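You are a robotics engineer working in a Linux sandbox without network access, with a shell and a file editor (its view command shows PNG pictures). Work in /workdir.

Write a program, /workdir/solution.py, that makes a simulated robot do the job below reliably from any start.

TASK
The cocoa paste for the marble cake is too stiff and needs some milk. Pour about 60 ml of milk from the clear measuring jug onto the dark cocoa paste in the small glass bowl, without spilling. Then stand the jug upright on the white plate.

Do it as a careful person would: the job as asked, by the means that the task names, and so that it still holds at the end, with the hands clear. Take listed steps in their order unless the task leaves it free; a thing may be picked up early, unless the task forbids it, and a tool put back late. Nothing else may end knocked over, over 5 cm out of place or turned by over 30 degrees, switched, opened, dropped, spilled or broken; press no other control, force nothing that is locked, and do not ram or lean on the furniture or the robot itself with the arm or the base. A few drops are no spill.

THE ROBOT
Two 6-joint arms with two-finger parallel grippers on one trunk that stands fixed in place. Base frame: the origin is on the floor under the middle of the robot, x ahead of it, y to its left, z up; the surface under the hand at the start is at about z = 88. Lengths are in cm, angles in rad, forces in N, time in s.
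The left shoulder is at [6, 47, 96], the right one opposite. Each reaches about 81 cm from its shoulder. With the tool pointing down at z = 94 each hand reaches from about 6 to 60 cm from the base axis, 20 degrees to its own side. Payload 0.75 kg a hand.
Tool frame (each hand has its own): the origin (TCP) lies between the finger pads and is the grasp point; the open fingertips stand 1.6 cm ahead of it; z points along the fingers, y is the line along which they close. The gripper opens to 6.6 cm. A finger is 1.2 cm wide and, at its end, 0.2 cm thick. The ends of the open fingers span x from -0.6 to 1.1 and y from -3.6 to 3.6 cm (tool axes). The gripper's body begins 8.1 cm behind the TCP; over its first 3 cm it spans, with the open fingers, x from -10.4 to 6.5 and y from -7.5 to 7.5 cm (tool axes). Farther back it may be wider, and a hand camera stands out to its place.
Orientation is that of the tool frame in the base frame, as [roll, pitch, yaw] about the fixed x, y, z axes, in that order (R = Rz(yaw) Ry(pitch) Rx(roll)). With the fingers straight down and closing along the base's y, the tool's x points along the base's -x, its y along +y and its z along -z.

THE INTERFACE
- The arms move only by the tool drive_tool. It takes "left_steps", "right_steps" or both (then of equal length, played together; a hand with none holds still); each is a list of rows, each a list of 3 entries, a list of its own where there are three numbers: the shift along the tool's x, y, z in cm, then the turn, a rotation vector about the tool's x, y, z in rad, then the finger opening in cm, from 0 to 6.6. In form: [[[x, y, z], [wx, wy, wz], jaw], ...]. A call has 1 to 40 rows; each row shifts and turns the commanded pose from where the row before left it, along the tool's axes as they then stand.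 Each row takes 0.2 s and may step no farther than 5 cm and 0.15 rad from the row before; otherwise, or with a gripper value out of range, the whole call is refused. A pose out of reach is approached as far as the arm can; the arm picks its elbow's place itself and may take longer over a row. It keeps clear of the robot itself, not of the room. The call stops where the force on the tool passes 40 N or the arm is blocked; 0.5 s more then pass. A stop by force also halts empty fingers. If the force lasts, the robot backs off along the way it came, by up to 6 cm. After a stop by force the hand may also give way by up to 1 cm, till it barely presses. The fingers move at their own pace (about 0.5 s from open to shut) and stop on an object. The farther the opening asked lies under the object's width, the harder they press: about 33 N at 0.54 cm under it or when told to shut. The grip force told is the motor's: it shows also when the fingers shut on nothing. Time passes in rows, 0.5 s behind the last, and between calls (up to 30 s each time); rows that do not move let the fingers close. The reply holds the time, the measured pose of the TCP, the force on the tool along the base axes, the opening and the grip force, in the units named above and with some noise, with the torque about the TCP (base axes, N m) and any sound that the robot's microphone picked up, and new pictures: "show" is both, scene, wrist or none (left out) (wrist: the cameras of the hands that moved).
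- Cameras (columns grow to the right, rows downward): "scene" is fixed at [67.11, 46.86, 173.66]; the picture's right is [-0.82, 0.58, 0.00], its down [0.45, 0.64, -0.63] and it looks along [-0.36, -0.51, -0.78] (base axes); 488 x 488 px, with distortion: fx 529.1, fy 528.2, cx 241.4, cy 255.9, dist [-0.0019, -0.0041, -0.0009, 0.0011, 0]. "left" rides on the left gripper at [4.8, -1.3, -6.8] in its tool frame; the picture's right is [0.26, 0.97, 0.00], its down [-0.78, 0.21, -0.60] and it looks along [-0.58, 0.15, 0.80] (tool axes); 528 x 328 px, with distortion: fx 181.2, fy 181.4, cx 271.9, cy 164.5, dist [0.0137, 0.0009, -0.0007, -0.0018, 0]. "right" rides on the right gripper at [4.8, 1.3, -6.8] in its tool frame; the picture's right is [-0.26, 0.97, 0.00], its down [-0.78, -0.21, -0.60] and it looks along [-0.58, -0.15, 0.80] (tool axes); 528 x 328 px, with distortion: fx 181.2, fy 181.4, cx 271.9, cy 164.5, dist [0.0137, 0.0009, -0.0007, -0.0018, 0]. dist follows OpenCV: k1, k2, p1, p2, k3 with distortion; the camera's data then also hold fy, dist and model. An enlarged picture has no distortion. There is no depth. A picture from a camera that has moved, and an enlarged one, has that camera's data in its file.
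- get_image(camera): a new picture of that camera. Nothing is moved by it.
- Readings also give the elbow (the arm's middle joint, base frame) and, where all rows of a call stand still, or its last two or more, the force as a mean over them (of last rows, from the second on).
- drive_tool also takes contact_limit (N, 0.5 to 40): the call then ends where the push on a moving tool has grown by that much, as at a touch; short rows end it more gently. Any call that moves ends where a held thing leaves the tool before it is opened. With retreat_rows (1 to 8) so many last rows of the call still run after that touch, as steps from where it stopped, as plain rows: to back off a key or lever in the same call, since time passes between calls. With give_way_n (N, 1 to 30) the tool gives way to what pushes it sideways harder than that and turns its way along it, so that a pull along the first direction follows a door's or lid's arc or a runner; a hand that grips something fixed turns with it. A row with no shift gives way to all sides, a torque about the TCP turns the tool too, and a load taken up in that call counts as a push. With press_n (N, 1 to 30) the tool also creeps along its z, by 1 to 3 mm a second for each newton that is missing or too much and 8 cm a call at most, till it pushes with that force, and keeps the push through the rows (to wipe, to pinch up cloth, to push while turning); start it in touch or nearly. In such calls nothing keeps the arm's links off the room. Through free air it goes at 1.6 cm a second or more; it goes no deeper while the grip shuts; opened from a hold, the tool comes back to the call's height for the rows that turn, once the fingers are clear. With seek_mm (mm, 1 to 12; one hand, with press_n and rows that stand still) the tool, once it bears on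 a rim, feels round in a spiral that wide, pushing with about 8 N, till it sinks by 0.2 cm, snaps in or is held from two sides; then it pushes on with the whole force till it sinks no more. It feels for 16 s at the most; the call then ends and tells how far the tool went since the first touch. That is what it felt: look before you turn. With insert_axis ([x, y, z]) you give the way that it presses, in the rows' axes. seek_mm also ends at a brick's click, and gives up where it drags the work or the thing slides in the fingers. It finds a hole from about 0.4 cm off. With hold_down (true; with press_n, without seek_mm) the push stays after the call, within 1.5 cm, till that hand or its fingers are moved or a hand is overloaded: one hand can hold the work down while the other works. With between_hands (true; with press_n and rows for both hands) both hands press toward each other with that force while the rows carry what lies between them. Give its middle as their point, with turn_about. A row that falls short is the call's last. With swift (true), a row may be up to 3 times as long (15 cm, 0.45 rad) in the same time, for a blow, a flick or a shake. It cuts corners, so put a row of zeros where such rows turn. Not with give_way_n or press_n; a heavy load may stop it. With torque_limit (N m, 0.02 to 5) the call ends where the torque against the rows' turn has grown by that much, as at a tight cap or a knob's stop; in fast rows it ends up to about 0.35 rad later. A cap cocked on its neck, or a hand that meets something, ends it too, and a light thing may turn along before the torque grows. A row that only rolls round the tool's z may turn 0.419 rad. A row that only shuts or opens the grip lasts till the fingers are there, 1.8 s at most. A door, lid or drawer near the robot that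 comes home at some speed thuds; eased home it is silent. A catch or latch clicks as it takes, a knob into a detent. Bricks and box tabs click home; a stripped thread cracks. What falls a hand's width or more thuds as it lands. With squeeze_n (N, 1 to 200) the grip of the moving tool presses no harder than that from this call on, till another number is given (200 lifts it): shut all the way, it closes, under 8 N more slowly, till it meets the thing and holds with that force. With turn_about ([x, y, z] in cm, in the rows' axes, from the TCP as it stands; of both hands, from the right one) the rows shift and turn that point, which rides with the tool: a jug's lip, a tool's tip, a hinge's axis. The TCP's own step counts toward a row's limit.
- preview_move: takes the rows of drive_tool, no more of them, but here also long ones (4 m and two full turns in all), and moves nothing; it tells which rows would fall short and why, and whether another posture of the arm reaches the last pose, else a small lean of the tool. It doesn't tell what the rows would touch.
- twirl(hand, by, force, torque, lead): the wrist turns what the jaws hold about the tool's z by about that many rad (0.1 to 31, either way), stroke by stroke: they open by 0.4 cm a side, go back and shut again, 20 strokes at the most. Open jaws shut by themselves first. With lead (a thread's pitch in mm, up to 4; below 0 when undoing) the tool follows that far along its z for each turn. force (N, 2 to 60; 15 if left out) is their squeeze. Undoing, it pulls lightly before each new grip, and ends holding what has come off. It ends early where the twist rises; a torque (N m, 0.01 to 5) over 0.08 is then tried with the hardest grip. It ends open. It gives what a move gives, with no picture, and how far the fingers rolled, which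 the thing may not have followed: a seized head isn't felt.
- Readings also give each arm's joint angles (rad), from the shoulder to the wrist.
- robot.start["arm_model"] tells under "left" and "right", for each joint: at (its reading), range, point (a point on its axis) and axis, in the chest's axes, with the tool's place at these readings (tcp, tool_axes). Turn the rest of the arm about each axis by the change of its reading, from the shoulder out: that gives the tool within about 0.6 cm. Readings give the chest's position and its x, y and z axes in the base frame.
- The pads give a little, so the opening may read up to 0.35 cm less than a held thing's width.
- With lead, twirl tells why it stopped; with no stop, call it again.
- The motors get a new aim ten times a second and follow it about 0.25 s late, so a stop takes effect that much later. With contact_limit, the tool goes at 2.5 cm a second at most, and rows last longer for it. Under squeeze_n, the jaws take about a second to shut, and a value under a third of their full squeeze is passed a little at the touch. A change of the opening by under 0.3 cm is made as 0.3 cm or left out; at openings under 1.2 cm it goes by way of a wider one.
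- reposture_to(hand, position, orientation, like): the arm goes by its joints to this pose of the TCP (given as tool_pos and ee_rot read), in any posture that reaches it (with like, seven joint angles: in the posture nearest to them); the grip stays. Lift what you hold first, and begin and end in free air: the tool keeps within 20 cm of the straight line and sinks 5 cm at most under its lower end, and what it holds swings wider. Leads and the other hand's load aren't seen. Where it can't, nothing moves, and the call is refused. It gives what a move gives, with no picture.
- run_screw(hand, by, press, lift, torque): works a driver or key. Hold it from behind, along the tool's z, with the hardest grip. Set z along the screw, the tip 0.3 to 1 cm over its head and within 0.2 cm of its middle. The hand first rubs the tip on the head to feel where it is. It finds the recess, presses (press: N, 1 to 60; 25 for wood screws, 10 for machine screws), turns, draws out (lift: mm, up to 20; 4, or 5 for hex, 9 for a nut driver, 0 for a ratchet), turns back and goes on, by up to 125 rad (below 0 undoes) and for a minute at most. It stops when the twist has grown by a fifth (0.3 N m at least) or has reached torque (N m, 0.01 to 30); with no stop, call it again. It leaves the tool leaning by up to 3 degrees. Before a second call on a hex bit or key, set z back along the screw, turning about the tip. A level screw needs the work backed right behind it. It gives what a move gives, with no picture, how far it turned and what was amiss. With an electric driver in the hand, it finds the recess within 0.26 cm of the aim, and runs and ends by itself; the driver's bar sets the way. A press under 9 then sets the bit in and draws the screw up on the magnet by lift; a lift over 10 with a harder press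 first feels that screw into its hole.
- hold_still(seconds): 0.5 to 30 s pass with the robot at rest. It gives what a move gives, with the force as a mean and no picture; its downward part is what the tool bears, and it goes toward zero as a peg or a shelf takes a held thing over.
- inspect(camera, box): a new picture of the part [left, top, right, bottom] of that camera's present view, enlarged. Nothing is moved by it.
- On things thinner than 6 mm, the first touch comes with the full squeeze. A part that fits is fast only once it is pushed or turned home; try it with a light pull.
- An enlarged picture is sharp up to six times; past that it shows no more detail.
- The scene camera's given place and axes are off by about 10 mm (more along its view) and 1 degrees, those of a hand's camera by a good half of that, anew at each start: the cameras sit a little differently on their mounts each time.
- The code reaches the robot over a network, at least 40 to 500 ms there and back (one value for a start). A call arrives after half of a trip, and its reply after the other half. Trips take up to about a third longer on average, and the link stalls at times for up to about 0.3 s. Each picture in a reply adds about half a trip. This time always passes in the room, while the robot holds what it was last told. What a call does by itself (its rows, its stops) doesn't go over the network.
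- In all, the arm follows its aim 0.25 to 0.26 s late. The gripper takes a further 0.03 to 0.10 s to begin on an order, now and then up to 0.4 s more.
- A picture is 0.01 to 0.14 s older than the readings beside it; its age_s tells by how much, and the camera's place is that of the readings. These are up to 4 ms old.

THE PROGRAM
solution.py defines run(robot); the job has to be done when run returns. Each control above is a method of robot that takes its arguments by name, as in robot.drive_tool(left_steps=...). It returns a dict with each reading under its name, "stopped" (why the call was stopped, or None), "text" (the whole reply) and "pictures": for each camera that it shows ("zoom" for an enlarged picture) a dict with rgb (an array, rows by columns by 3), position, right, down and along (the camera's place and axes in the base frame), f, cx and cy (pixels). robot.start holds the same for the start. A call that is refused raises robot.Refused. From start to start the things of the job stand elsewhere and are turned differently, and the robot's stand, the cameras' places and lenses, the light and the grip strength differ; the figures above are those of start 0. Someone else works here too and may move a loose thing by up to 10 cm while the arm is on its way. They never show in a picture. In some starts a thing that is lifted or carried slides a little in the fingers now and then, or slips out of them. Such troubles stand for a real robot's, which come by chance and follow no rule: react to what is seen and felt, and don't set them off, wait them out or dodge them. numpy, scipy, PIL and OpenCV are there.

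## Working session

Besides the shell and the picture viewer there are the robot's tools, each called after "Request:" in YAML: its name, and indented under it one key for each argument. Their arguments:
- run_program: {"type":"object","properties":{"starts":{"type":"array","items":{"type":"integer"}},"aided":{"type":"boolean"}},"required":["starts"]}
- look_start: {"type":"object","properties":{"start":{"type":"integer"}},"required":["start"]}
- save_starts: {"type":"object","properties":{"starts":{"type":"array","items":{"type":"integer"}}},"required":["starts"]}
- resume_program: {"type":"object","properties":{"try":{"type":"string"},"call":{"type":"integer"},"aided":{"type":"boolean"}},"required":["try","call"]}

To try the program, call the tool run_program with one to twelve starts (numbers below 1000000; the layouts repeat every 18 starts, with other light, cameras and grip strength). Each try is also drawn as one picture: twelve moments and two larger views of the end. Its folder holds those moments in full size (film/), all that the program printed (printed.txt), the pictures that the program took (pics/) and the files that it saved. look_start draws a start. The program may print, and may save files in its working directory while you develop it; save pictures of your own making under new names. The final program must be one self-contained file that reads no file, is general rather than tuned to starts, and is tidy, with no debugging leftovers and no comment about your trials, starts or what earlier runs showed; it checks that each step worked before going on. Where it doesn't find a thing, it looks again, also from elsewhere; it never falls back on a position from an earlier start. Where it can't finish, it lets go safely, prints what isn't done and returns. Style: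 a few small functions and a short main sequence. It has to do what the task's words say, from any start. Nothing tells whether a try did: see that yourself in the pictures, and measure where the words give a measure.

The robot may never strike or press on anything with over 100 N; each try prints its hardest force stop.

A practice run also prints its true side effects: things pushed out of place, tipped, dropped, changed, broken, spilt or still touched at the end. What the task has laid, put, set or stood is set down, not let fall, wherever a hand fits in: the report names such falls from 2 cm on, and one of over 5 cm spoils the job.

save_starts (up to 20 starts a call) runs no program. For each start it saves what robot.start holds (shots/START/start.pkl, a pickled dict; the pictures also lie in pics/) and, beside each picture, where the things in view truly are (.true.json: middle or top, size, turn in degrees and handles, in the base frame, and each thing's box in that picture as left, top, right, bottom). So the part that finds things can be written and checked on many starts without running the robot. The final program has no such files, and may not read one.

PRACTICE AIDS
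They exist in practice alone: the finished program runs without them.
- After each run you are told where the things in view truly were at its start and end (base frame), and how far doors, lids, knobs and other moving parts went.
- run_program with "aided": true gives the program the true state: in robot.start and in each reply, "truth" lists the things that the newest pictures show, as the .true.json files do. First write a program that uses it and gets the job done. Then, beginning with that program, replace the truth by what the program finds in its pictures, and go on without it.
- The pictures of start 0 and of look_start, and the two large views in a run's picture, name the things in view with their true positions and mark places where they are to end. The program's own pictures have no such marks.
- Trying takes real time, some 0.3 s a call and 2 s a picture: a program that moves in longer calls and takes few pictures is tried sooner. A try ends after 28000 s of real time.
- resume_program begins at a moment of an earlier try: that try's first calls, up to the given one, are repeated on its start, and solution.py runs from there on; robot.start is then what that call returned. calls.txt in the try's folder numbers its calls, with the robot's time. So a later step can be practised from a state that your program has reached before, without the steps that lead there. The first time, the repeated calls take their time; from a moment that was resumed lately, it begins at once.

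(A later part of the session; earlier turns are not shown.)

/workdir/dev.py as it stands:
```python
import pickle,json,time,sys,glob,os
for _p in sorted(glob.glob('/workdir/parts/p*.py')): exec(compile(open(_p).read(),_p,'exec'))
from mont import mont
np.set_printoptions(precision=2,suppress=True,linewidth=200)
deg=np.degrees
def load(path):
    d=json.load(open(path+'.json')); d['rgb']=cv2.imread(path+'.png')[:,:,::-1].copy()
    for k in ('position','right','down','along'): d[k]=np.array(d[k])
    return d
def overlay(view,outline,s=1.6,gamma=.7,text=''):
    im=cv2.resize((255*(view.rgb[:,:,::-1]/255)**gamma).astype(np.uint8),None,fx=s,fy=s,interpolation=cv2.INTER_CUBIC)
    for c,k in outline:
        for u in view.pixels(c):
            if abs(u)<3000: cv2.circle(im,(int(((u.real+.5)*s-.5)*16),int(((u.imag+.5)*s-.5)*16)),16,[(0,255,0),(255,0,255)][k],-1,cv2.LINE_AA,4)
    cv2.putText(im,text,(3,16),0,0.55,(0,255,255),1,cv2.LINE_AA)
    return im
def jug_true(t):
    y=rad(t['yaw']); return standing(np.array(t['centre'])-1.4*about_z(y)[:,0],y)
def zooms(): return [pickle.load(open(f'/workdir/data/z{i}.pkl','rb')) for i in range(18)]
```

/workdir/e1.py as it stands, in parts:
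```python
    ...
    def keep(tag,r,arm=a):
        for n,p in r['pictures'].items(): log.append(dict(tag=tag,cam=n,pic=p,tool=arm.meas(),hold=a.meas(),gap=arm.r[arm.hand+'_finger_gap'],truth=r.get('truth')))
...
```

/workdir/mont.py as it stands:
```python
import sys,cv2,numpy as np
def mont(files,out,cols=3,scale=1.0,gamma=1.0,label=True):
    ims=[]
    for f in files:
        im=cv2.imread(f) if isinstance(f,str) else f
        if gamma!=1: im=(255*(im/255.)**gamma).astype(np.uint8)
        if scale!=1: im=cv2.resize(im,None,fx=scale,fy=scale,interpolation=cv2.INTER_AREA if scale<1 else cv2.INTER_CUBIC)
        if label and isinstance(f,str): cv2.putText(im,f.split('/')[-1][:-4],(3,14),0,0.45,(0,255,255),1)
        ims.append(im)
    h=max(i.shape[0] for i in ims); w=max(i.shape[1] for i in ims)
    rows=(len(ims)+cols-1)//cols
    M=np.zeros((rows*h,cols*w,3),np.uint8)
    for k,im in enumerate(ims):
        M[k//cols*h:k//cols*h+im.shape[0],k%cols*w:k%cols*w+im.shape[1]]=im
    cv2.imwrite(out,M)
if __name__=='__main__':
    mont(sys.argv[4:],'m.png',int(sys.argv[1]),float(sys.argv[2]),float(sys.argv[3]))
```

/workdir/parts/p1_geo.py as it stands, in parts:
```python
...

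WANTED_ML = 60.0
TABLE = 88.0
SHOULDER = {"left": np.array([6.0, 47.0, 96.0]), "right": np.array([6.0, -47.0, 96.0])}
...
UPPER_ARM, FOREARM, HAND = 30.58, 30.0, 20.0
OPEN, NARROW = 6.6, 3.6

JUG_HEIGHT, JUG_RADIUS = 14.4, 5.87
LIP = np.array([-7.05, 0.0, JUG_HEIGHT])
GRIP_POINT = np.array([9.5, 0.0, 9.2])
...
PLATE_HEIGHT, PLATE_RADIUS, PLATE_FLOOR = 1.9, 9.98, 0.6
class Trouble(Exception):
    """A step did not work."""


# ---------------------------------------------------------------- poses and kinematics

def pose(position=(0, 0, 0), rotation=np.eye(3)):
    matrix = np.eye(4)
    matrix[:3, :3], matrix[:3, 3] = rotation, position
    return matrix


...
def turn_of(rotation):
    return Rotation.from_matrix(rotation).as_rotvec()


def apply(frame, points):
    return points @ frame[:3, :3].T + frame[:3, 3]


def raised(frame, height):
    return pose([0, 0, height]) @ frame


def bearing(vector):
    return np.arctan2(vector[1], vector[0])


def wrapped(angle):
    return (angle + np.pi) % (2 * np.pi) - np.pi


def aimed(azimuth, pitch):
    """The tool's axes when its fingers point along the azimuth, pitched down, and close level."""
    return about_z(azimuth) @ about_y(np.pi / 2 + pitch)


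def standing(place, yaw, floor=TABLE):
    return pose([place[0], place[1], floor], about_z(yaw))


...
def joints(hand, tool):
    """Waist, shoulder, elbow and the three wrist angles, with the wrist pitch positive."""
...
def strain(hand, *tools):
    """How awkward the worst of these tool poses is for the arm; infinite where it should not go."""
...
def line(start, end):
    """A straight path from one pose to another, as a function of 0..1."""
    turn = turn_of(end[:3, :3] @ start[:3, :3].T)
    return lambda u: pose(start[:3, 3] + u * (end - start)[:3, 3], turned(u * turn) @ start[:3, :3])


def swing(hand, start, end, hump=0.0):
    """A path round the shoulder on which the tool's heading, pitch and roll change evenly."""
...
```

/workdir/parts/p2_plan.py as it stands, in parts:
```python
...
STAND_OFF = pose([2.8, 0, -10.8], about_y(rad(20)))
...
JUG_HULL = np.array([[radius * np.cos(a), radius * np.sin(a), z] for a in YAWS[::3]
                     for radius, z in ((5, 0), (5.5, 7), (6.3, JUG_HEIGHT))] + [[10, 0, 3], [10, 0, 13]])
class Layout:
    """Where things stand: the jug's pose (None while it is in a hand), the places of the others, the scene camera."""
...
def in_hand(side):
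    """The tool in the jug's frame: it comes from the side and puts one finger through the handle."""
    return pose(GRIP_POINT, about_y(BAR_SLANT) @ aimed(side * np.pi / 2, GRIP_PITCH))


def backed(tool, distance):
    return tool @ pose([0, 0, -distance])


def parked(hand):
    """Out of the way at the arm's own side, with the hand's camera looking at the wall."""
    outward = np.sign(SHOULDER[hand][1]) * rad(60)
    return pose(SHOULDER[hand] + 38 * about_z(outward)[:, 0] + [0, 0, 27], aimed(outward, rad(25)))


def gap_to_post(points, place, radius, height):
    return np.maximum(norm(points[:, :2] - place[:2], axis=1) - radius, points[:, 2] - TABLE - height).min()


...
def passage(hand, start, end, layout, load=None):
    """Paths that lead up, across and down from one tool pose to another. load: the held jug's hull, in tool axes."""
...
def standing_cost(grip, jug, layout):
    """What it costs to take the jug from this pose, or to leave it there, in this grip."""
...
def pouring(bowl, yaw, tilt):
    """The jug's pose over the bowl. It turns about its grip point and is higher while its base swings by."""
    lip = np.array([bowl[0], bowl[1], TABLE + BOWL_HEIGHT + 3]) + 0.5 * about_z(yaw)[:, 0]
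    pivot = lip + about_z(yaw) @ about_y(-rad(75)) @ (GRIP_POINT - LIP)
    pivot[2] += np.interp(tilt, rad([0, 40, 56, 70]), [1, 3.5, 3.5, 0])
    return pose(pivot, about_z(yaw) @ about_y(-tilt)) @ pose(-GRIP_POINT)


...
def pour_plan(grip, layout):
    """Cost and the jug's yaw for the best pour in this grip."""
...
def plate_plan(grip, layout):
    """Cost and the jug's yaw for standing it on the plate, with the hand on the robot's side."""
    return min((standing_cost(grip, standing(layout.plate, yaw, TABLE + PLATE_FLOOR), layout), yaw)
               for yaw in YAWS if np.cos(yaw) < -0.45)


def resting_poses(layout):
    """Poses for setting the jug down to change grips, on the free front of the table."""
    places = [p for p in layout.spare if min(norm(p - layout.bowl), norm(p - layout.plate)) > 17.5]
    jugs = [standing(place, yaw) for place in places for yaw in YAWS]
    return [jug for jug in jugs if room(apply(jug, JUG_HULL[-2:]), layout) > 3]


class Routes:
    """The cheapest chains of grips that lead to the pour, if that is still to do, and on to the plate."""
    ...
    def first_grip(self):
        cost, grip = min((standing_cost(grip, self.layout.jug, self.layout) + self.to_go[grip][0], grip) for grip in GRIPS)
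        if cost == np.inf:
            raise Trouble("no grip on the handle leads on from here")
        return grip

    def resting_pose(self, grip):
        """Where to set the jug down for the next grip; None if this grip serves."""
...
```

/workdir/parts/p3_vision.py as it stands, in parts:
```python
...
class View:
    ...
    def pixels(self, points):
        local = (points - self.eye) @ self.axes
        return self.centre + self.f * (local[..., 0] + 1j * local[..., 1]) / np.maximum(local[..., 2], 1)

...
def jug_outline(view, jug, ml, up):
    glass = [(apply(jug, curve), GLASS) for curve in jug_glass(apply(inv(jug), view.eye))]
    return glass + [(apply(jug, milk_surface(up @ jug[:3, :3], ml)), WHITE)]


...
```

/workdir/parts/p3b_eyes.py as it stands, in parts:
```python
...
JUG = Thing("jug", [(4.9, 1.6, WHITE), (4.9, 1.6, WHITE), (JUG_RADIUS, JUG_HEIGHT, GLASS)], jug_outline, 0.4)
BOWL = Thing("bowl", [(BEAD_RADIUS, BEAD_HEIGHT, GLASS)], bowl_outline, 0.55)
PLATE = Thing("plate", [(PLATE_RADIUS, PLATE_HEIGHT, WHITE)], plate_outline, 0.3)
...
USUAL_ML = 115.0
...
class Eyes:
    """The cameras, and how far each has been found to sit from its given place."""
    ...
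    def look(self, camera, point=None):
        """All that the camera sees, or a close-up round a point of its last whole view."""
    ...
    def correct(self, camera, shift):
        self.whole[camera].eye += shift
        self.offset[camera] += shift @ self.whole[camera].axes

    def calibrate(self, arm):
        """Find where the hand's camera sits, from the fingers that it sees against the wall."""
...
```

```bash
cd /workdir && cat > parts/p4_arm.py <<'E'


# ---------------------------------------------------------------- moving an arm

class Arm:
    """One arm. tool is the pose that it reads and aim the one that it was told; the soft joints keep them apart."""

    def __init__(self, robot, hand):
        self.robot, self.hand, self.jaw = robot, hand, OPEN
        self.read(robot.start)
        self.aim = self.tool

    def read(self, reply):
        axes = Rotation.from_euler("xyz", reply[self.hand + "_ee_rot"]).as_matrix()
        self.tool, self.gap = pose(reply[self.hand + "_tool_pos"], axes), reply[self.hand + "_finger_gap"]

    def holds(self):
        return self.jaw == 0 and 0.2 < self.gap < 1.7

    def drive(self, aims):
        """Play one row for each pose."""
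        for first in range(0, len(aims), 40):
            part = aims[first:first + 40]
            steps = [inv(a) @ b for a, b in zip([self.aim] + part, part)]
            rows = [[step[:3, 3].tolist(), turn_of(step[:3, :3]).tolist(), self.jaw] for step in steps]
            reply = self.robot.drive_tool(**{self.hand + "_steps": rows})
            self.read(reply)
            self.aim = self.tool if reply["stopped"] else part[-1]
            if reply["stopped"]:
                raise Trouble(f"the {self.hand} arm was stopped: {reply['stopped']}")
            if self.jaw == 0 and not self.holds():
                raise Trouble("the handle is not between the fingers")

    def follow(self, path, pace):
        """Go along a path, starting and ending gently, by at most pace cm or a like turn in a row."""
        marks = np.linspace(0, 1, 41)
        tools = [path(u) for u in marks]
        efforts = [max(norm((b - a)[:3, 3]), 30 * norm(turn_of(a[:3, :3].T @ b[:3, :3])),
                       20 * abs(wrapped(joints(self.hand, b) - joints(self.hand, a))).max())
                   for a, b in zip(tools, tools[1:])]
        total = np.r_[0, np.cumsum(efforts)] / pace
        shares = np.linspace(0, 1, int(1.5 * total[-1]) + 3)[1:]
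        if total[-1] > 0.01:
            self.drive([path(u) for u in np.interp(shares ** 2 * (3 - 2 * shares) * total[-1], total, marks)])

    def shift(self, start, end, pace):
        """Change the aim by what lies between two poses."""
        aim = pose((self.aim + end - start)[:3, 3], end[:3, :3] @ start[:3, :3].T @ self.aim[:3, :3])
        self.follow(line(self.aim, aim), pace)

    def settle(self, goal, within):
        """Bring the pose that is read to the goal, without leading it by more than friction explains."""
        for _ in range(7):
            if apart(self.tool, goal) < within:
                return
            self.shift(self.tool, goal, SLOW)
            if apart(self.tool, self.aim) > MOST_LEAD:
                return

    def set_jaw(self, opening):
        self.jaw = opening
        self.drive([self.aim] * 5)
E
python3 - <<'E'
s=open('/workdir/parts/p1_geo.py').read()
s=s.replace('''def bearing(vector):''','''def apart(a, b):
    """How far two poses differ, with a turn counted at the jug's width."""
    return max(norm((a - b)[:3, 3]), 12 * norm(turn_of(a[:3, :3].T @ b[:3, :3])))


def bearing(vector):''')
s=s.replace("OPEN, NARROW = 6.6, 3.6\n","OPEN, NARROW = 6.6, 3.6\nFAST, STEADY, SLOW = 3.5, 2.0, 1.2\nMOST_LEAD = 4.5\n")
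s=s.replace('''    """A step did not work."""
''','''    """A step did not work."""


class Moved(Trouble):
    """The bowl or the plate is no longer where it was."""
''')
open('/workdir/parts/p1_geo.py','w').write(s)
s=open('/workdir/parts/p2_plan.py').read()
s=s.replace('''def gap_to_post''','''def lookout(hand):
    """Above the table's front edge, with the hand's camera looking over the table."""
    side = np.sign(SHOULDER[hand][1])
    return pose([28, 28 * side, 120], aimed(-side * rad(30), rad(65)))


def gap_to_post''')
s="\n\n"+s.lstrip('\n')
open('/workdir/parts/p2_plan.py','w').write(s)
s=open('/workdir/parts/p3_vision.py').read()
open('/workdir/parts/p3_vision.py','w').write("\n\n"+s.lstrip('\n'))
E
cat > parts/p5_job.py <<'E'


# ---------------------------------------------------------------- the job

ML_PER_RAD = 475.0


def brimming_tilt(ml):
    """The tilt at which this much milk reaches the lip."""
    return rad(81.2) - ml / ML_PER_RAD


def tilt_of(jug):
    return np.arccos(min(jug[2, 2], 1))


class Job:
    """What is known so far, and the steps. held is the jug's pose in the tool of the arm that has it."""

    def __init__(self, robot):
        self.robot, self.eyes = robot, Eyes(robot)
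        self.arms = {hand: Arm(robot, hand) for hand in SHOULDER}
        self.layout = self.arm = self.grip = self.held = self.ml_to_keep = None
        self.way_out, self.ml, self.poured = [], USUAL_ML, False

    # looking

    def find(self, thing, near=None, others=()):
        """The thing's pose, from the scene camera or else from a free hand's camera."""
        found = self.eyes.find(thing, "scene", near, others)
        for arm in self.arms.values():
            if found is None and arm is not self.arm:
                arm.follow(swing(arm.hand, arm.aim, lookout(arm.hand)), FAST)
                found = self.eyes.find(thing, arm.hand, near, others)
                arm.follow(swing(arm.hand, arm.aim, parked(arm.hand)), FAST)
        if found is None:
            raise Trouble(f"the {thing.name} is not to be seen")
        return found

    def place_of(self, thing, near=None, others=()):
        return np.r_[self.find(thing, near, others)[:2, 3], TABLE]

    def survey(self):
        """Clear the view, check the hands' cameras and find the three things."""
        for arm in self.arms.values():
            arm.set_jaw(NARROW)
            arm.follow(swing(arm.hand, arm.aim, parked(arm.hand)), FAST)
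            self.eyes.calibrate(arm)
        plate = self.place_of(PLATE)
        jug = self.find(JUG, others=[plate])
        self.eyes.correct("scene", np.array([0, 0, np.clip(TABLE - jug[2, 3], -2.5, 2.5)]))
        bowl = self.place_of(BOWL, others=[plate, jug[:3, 3]])
        self.layout = Layout(self.eyes.whole["scene"].eye, standing(jug[:3, 3], bearing(jug[:3, 0])), bowl, plate)

    def look_round(self):
        """Find again what stands on the table."""
        layout = self.layout
        layout.bowl, layout.plate = self.place_of(BOWL, layout.bowl), self.place_of(PLATE, layout.plate)
        jug = self.find(JUG, others=[layout.bowl, layout.plate])
        layout.jug = standing(jug[:3, 3], bearing(jug[:3, 0]))

    def check_place(self, thing):
        """Look whether the bowl or the plate is still where the jug has been taken."""
        before = getattr(self.layout, thing.name)
        now = self.place_of(thing, before)
        setattr(self.layout, thing.name, now)
        if norm(now - before) > 3:
            raise Moved(f"the {thing.name} has been moved")

    def aim_at_handle(self, jug, doubt):
        """The standing jug's pose as the hand's camera sees it. The arm's readings may make it lean."""
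        seen = fit_jug(self.eyes.look(self.arm.hand), jug, self.ml, doubt)
        if seen.glass < 0.3 or seen.white < 0.3:
            raise Trouble("the jug is not before the hand")
        return seen.jug

    def watch(self, doubt):
        """A sighting of the held jug by the scene camera, which also corrects held; None if it is unclear."""
        guess = self.arm.tool @ self.held
        view = self.eyes.look("scene", apply(guess, np.array([1, 0, JUG_HEIGHT / 2])))
        for widening in (1, 2):
            seen = fit_jug(view, guess, self.ml, widening * np.array(doubt), held=True)
            if seen.glass > 0.5:
                self.held = inv(self.arm.tool) @ seen.jug
                return seen
        return None

    # taking the jug and setting it down

    def travel(self, tool, pace, load=None):
        for path in passage(self.arm.hand, self.arm.aim, tool, self.layout, load):
            self.arm.follow(path, pace)

    def pick_up(self, grip):
        """Put one finger through the handle, guided by the hand's camera, and close."""
        self.arm = arm = self.arms[grip.hand]
        jug, tool_on_jug = self.layout.jug, in_hand(grip.side)
        self.travel(jug @ tool_on_jug @ STAND_OFF, FAST)
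        jug = self.aim_at_handle(jug, (1.8, rad(4), 15))
        self.way_out = [arm.aim]
        for _ in range(3):
            arm.settle(backed(jug @ tool_on_jug, 4.5), 0.3)
            jug = self.aim_at_handle(jug, (0.7, rad(2.5), 15))
            if apart(arm.tool, backed(jug @ tool_on_jug, 4.5)) < 0.7:
                break
        self.way_out.append(arm.aim)
        arm.settle(jug @ tool_on_jug, 0.2)
        arm.set_jaw(0.0)
        self.grip, self.held, self.way_out = grip, inv(tool_on_jug), []
        error = (arm.tool[:3, 3] - apply(self.layout.jug, GRIP_POINT)) * [1, 1, 0]
        self.eyes.correct("scene", error)
        self.layout.jug, self.layout.bowl, self.layout.plate = None, self.layout.bowl + error, self.layout.plate + error

    def carry(self, jug):
        self.travel(jug @ in_hand(self.grip.side), STEADY, apply(self.held, JUG_HULL))

    def put_down(self, jug):
        """Lower the jug from just above this pose, and let go of it."""
        for height in (4, 2.5):
            self.watch((0.7, rad(5), 15))
            self.arm.settle(raised(jug, height) @ inv(self.held), 0.4)
        self.arm.settle(raised(jug, -0.2) @ inv(self.held), 0.3)
        self.layout.jug = jug
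        self.way_out = [self.arm.tool @ STAND_OFF, backed(self.arm.tool, 4.5)]
        self.withdraw()

    def withdraw(self):
        """Open the hand, draw it out of the handle and park it."""
        self.grip = None
        self.arm.set_jaw(NARROW)
        while self.way_out:
            self.arm.follow(line(self.arm.aim, self.way_out.pop()), SLOW)
        self.travel(parked(self.arm.hand), FAST)
        self.arm = None

    def take_jug(self):
        """Get the jug into a grip that serves for the next step, setting it down between grips."""
        for _ in range(5):
            routes = Routes(self.layout, self.poured)
            if self.grip is None:
                self.pick_up(routes.first_grip())
            rest = routes.resting_pose(self.grip)
            if rest is None:
                return
            self.carry(raised(rest, 5))
            self.put_down(rest)
            self.look_round()
        raise Trouble("no grip has been found that serves")

    def let_go(self):
        """Stand the jug on a free part of the table, if it is in a hand, and take the hand away."""
        if self.grip and self.arm.holds():
            rest = min(resting_poses(self.layout), key=lambda jug: standing_cost(self.grip, jug, self.layout))
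            self.carry(raised(rest, 5))
            self.put_down(rest)
        elif self.arm:
            self.withdraw()

    # pouring

    def tilt(self, yaw, start, end, pace):
        """Turn the jug from one pouring pose to another."""
        bowl, tool_on_jug, aim = self.layout.bowl, inv(self.held), self.arm.aim
        first = pouring(bowl, yaw, start) @ tool_on_jug

        def path(u):
            tool = pouring(bowl, yaw, start + u * (end - start)) @ tool_on_jug
            return pose((aim + tool - first)[:3, 3], tool[:3, :3] @ first[:3, :3].T @ aim[:3, :3])

        self.arm.follow(path, pace)

    def measure(self, doubt):
        """Let the milk come to rest and read how much is in the tilted jug. Gives the jug's tilt."""
        self.arm.drive([self.arm.aim] * 4)
        seen = self.watch(doubt)
        if seen is None or seen.white < 0.35:
            raise Trouble("the milk in the jug is not to be seen")
        self.ml = seen.ml
        return tilt_of(seen.jug)

    def bring_to_brim(self, yaw):
        """Tilt the jug till the milk is nearly at the lip, and set the lip over the middle of the bowl."""
        self.tilt(yaw, 0, rad(40), STEADY)
        tilt = self.measure((0.8, rad(5), 25))
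        for margin in rad([12, 7]):
            goal = brimming_tilt(self.ml) - margin
            self.tilt(yaw, tilt, goal, SLOW)
            self.measure((0.5, rad(2.5), 12))
            self.check_place(BOWL)
            self.arm.settle(pouring(self.layout.bowl, yaw, goal) @ inv(self.held), 0.5)
            tilt = self.measure((0.4, rad(1.5), 8))
        return tilt

    def trickle(self, yaw, tilt):
        """Tilt by small steps till the milk in the jug is down to what it is to keep."""
        for _ in range(30):
            surplus = self.ml - self.ml_to_keep
            if surplus < 2.5:
                return
            step = np.clip(0.6 * (brimming_tilt(self.ml) - tilt + surplus / ML_PER_RAD), rad(0.4), rad(2))
            self.tilt(yaw, tilt, tilt + step, SLOW / 3)
            tilt = self.measure((0.3, rad(1.5), 12))
        raise Trouble("the milk does not run")

    def pour(self):
        yaw = pour_plan(self.grip, self.layout)[1]
        self.carry(pouring(self.layout.bowl, yaw, 0))
        self.check_place(BOWL)
        try:
            tilt = self.bring_to_brim(yaw)
            if self.ml_to_keep is None:
                self.ml_to_keep = self.ml - WANTED_ML
            self.trickle(yaw, tilt)
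            self.poured = True
            tilt = tilt_of(self.arm.tool @ self.held)
            self.tilt(yaw, tilt, tilt - rad(14), SLOW)
            self.measure((0.5, rad(2.5), 8))
            print(f"Poured {self.ml_to_keep + WANTED_ML - self.ml:.0f} ml.")
        finally:
            self.tilt(yaw, tilt_of(self.arm.tool @ self.held), 0, STEADY)

    def stand_on_plate(self):
        yaw = plate_plan(self.grip, self.layout)[1]
        self.carry(standing(self.layout.plate, yaw, TABLE + PLATE_FLOOR + 6))
        self.check_place(PLATE)
        self.put_down(standing(self.layout.plate, yaw, TABLE + PLATE_FLOOR))
        view = self.eyes.look("scene", self.layout.jug[:3, 3] + [0, 0, 6])
        seen = fit_jug(view, self.layout.jug, self.ml, (0.8, rad(3), 5))
        if seen.glass < 0.4 or norm(seen.jug[:2, 3] - self.layout.plate[:2]) > 3.5 or tilt_of(seen.jug) > rad(8):
            raise Trouble("the jug does not stand upright on the plate")


def run(robot):
    job = Job(robot)
    for _ in range(ATTEMPTS):
        try:
            if job.layout is None:
                job.survey()
            elif job.grip is None:
                job.look_round()
            if not job.poured:
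                job.take_jug()
                job.pour()
            job.take_jug()
            job.stand_on_plate()
            return
        except Moved as trouble:
            print(f"Trying again: {trouble}.")
        except Trouble as trouble:
            print(f"Trying again: {trouble}.")
            job.let_go()
    job.let_go()
    print("Not done:", "" if job.poured else "pouring the milk,", "standing the jug on the plate.")
E
sed -i 's/^WANTED_ML = 60.0/WANTED_ML = 60.0\nATTEMPTS = 2/' parts/p1_geo.py
cat > devlog.py <<'E'


# ======== development logging
import pickle, time
np.set_printoptions(precision=2, suppress=True, linewidth=200)
deg = np.degrees
LOG = {"n": 0, "fits": [], "reply": None, "job": None}
_out = open("dev.txt", "w")


def note(*a):
    print("%6.1f" % LOG["reply"]["time"], *a, file=_out, flush=True)


def describe(J):
    return "%s yaw %.1f tilt %.1f" % (J[:3, 3], deg(bearing(J[:3, 0])), deg(tilt_of(J)))


def true_text(name="measuring jug"):
    for t in LOG["reply"].get("truth") or []:
        if t["name"] == name:
            return "TRUE %s yaw %s tilt %s z %s" % (t["centre"], t.get("yaw"), t.get("tilt"), t.get("foot_top_z"))
    return ""


def draw(view, outline, text):
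    im = (255 * (view.rgb[:, :, ::-1] / 255) ** 0.7).astype(np.uint8).copy()
    for c, k in outline:
        for u in view.pixels(c):
            if abs(u) < 3000:
                cv2.circle(im, (int(u.real * 16), int(u.imag * 16)), 14, [(0, 255, 0), (255, 0, 255)][k], -1, cv2.LINE_AA, 4)
    cv2.putText(im, text, (3, 36), 0, 0.6, (0, 255, 255), 1, cv2.LINE_AA)
    cv2.imwrite("o%03d.jpg" % LOG["n"], im)


_fit_jug, _fit_round, _run = fit_jug, fit_round, run


def fit_jug(view, guess, ml, doubt, held=False, outline=jug_outline):
    s = _fit_jug(view, guess, ml, doubt, held, outline)
    if outline is jug_outline:
        LOG["n"] += 1
        who = [f.name for f in __import__("traceback").extract_stack()[-4:-1]]
        note("  o%03d" % LOG["n"], who[-1][:6], describe(s.jug), "ml %.1f g %.2f w %.2f" % s[1:], "moved %.1f %.0fdeg" % (
            norm(apply(s.jug, GRIP_POINT) - apply(guess, GRIP_POINT)), deg(norm(turn_of(s.jug[:3, :3].T @ guess[:3, :3])))), true_text())
        draw(view, jug_outline(view, s.jug, s.ml, np.array([0, 0, 1.]) if held else s.jug[:3, 2]), "%.0f ml t%.1f g%.2f w%.2f" % (s.ml, deg(tilt_of(s.jug)), s.glass, s.white))
        job = LOG["job"]
        LOG["fits"].append(dict(n=LOG["n"], who=who, call=LOG["calls"], eye=view.eye.copy(), guess=guess, ml=ml, doubt=doubt, held=held, seen=tuple(s),
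                                truth=LOG["reply"].get("truth"), tool=job.arm and job.arm.tool, gap=job.arm and job.arm.gap))
    return s


def fit_round(view, thing, guess):
    p, s = _fit_round(view, thing, guess)
    LOG["n"] += 1
    note("  o%03d" % LOG["n"], thing.name, p, "%.2f" % s, true_text({"bowl": "small glass bowl", "plate": "side plate"}[thing.name]))
    draw(view, thing.outline(view, p), "%s %.2f" % (thing.name, s))
    LOG["fits"].append(dict(n=LOG["n"], who=[thing.name], call=LOG["calls"], eye=view.eye.copy(), guess=guess, seen=(p, s), truth=LOG["reply"].get("truth")))
    return p, s


def traced(cls, name):
    inner = getattr(cls, name)

    def outer(self, *a, **k):
        note(name, *[describe(x) if getattr(x, "shape", 0) == (4, 4) else getattr(x, "name", x) for x in a])
        return inner(self, *a, **k)
    setattr(cls, name, outer)


for _name in ("survey", "look_round", "pick_up", "carry", "put_down", "withdraw", "let_go", "pour", "trickle", "stand_on_plate"):
    traced(Job, _name)
_settle, _set_jaw, _init = Arm.settle, Arm.set_jaw, Job.__init__


def settle(self, goal, within):
    c = LOG["calls"]
    _settle(self, goal, within)
    note("    settle %d calls, off %.2f" % (LOG["calls"] - c, apart(self.tool, goal)), (self.tool - goal)[:3, 3], "lead", (self.aim - self.tool)[:3, 3],
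         "%.1fdeg" % deg(norm(turn_of(self.aim[:3, :3].T @ self.tool[:3, :3]))), "F", LOG["reply"][self.hand + "_contact_force"], "gap %.2f" % self.gap)


def set_jaw(self, o):
    try:
        _set_jaw(self, o)
    finally:
        note("    jaw", self.hand, o, "gap %.2f" % self.gap, self.tool[:3, 3], true_text())


def init(self, robot):
    LOG["job"] = self
    _init(self, robot)


Arm.settle, Arm.set_jaw, Job.__init__ = settle, set_jaw, init


class Spy:
    def __init__(self, robot):
        self.robot, self.start, self.Refused = robot, robot.start, robot.Refused
        LOG["reply"], LOG["calls"] = dict(robot.start), 0

    def __getattr__(self, name):
        def call(**k):
            r = getattr(self.robot, name)(**k)
            LOG["calls"] += 1
            LOG["reply"].update({k: v for k, v in r.items() if v is not None})
            if r.get("stopped"):
                note("STOPPED", r["text"][:600])
            for line_ in r["text"].splitlines():
                if "sound" in line_ or "heard" in line_:
                    note("SOUND", line_[:200])
            return r
        return call


def run(robot):
    t0 = time.time()
    try:
        _run(Spy(robot))
    finally:
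        note("end; calls", LOG["calls"], "real %.0f s" % (time.time() - t0))
        pickle.dump(LOG["fits"], open("fits.pkl", "wb"))
E
cat > build.sh <<'E'
#!/bin/bash
cd /workdir
cat parts/p1_geo.py parts/p2_plan.py parts/p3_vision.py parts/p3b_eyes.py parts/p4_arm.py parts/p5_job.py > solution.py
[ "$1" = dev ] && cat devlog.py >> solution.py
python3 -c "import ast;ast.parse(open('solution.py').read())" && wc -l solution.py
E
chmod +x build.sh; ./build.sh dev; python3 - <<'E'
import pickle
s=pickle.load(open('/workdir/shots/0/start.pkl','rb')); print([k for k in s])
from dev import *
for h in SHOULDER: print(strain(h,lookout(h)),joints(h,lookout(h)))
E
```

```text
1089 solution.py
['stopped', 'text', 'time', 'left_tool_pos', 'left_ee_rot', 'left_contact_force', 'left_ft_torque', 'left_finger_gap', 'left_finger_force', 'left_joint angles', 'left_elbow', 'right_tool_pos', 'right_ee_rot', 'right_contact_force', 'right_ft_torque', 'right_finger_gap', 'right_finger_force', 'right_joint angles', 'right_elbow', 'chest position', 'chest axes', 'pictures', 'arm_model']
0.0 [-0.79 -0.41  1.56  0.11  1.57 -0.24]
0.0 [ 0.79 -0.41  1.56 -0.11  1.57  0.24]
```

Request:
run_program:
  starts: [11]
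  aided: true

```text
start 11: the program ran to its end; ended at 78 s after 34 calls; force stops 0; side effects: none; picture: runs/013_start11/film.png
truly, at the start (base frame, cm): measuring jug middle [40.3, 14.3, 95.2], turned -98.0 degrees; small glass bowl middle [40.2, -6.8, 92.5], turned -172.0 degrees; side plate middle [64.0, 11.0, 89.0], turned -90.0 degrees; whisk middle [53.5, 31.0, 90.7], turned -87.0 degrees; oven glove middle [35.7, -81.9, 89.4], turned -86.0 degrees; pastry brush middle [63.0, -49.5, 88.6], turned -2.0 degrees; loaf tin middle [65.5, -39.5, 91.5], turned 2.0 degrees
truly, at the end (base frame, cm): measuring jug middle [40.3, 14.3, 95.2], turned -98.0 degrees; small glass bowl middle [40.2, -6.8, 92.5], turned -172.0 degrees; side plate middle [64.0, 11.0, 89.0], turned -90.0 degrees; oven glove middle [35.7, -81.9, 89.4], turned -86.0 degrees; kitchen scale tare button middle [41.6, 69.2, 89.9], slid to -0.0 (shut 0.0, open 0.2); kitchen scale middle [50.0, 75.0, 88.9], turned -88.0 degrees
truly, parts that move: kitchen scale tare button slides from 0 (shut) to 2 (open) mm: -0 at the start, -0 to -0 on the way, -0 at the end; baking cupboard drawer slides from 0 (shut) to 475 (open) mm: 0 at the start, 0 to 0 on the way, 0 at the end
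Trying again: the jug is not before the hand.
Trying again: the jug is not before the hand.
Not done: pouring the milk, standing the jug on the plate.
```

```bash
cd /workdir && cat runs/013_start11/dev.txt; ls runs/013_start11 runs/013_start11/pics; python3 mont.py 3 1 1 runs/013_start11/o00[1-5].jpg
```

```text
   0.0 survey
   1.9     jaw left 3.6 gap 3.59 [ 29.87  19.2  117.65] TRUE [40.3, 14.3, 95.2] yaw -98.0 tilt 0 z [88.0, 102.5]
  11.8     jaw right 3.6 gap 3.59 [ 30.05 -46.99 115.83] TRUE [40.3, 14.3, 95.2] yaw -98.0 tilt 0 z [88.0, 102.5]
  16.8   o001 plate [65.23 11.28 88.49] 0.87 TRUE [64.0, 11.0, 89.0] yaw -90.0 tilt 0 z [88.0, 90.0]
  16.8   o002 fit_st [41.61 15.99 88.12] yaw -97.9 tilt 0.8 ml 134.4 g 0.88 w 0.80 moved 0.3 0deg TRUE [40.3, 14.3, 95.2] yaw -98.0 tilt 0 z [88.0, 102.5]
  16.8   o003 bowl [41.4  -6.62 87.77] 0.89 TRUE [40.2, -6.8, 92.5] yaw -172.0 tilt 0 z [88.0, 97.0]
  16.8 pick_up Grip(hand='left', side=1)
  33.3   o004 aim_at [42.41 17.05 84.42] yaw -96.7 tilt 1.5 ml 118.0 g 0.46 w 0.05 moved 4.0 2deg TRUE [40.3, 14.3, 95.2] yaw -98.0 tilt 0 z [88.0, 102.5]
  33.3 let_go
  33.3 withdraw
  35.7     jaw left 3.6 gap 3.59 [29.36  8.03 99.79] TRUE [40.3, 14.3, 95.2] yaw -98.0 tilt 0 z [88.0, 102.5]
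  47.6 look_round
  47.6   o005 bowl [41.4  -6.62 87.77] 0.89 TRUE [40.2, -6.8, 92.5] yaw -172.0 tilt 0 z [88.0, 97.0]
  47.6   o006 plate [65.23 11.29 88.37] 0.87 TRUE [64.0, 11.0, 89.0] yaw -90.0 tilt 0 z [88.0, 90.0]
  47.6   o007 fit_st [41.71 15.86 88.13] yaw -97.2 tilt 1.0 ml 137.5 g 0.89 w 0.80 moved 0.3 0deg TRUE [40.3, 14.3, 95.2] yaw -98.0 tilt 0 z [88.0, 102.5]
  47.6 pick_up Grip(hand='left', side=1)
  63.6   o008 aim_at [42.41 17.12 84.45] yaw -95.4 tilt 0.1 ml 118.6 g 0.46 w 0.05 moved 3.9 2deg TRUE [40.3, 14.3, 95.2] yaw -98.0 tilt 0 z [88.0, 102.5]
  63.6 let_go
  63.6 withdraw
  66.0     jaw left 3.6 gap 3.59 [29.54  7.85 99.84] TRUE [40.3, 14.3, 95.2] yaw -98.0 tilt 0 z [88.0, 102.5]
  77.9 let_go
  77.9 end; calls 34 real 96 s
runs/013_start11:
calls.txt
dev.txt
film
film.png
fits.pkl
o001.jpg
o002.jpg
o003.jpg
o004.jpg
o005.jpg
o006.jpg
o007.jpg
o008.jpg
pics
printed.txt
solution.py

runs/013_start11/pics:
000_left.json
000_left.png
000_right.json
000_right.png
000_scene.json
000_scene.png
004_zoom.json
004_zoom.png
008_zoom.json
008_zoom.png
009_zoom.json
009_zoom.png
010_zoom.json
010_zoom.png
011_zoom.json
011_zoom.png
012_zoom.json
012_zoom.png
013_zoom.json
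013_zoom.png
014_zoom.json
014_zoom.png
019_zoom.json
019_zoom.png
026_zoom.json
026_zoom.png
027_zoom.json
027_zoom.png
028_zoom.json
028_zoom.png
029_zoom.json
029_zoom.png
030_zoom.json
030_zoom.png
031_zoom.json
031_zoom.png
036_zoom.json
036_zoom.png
```

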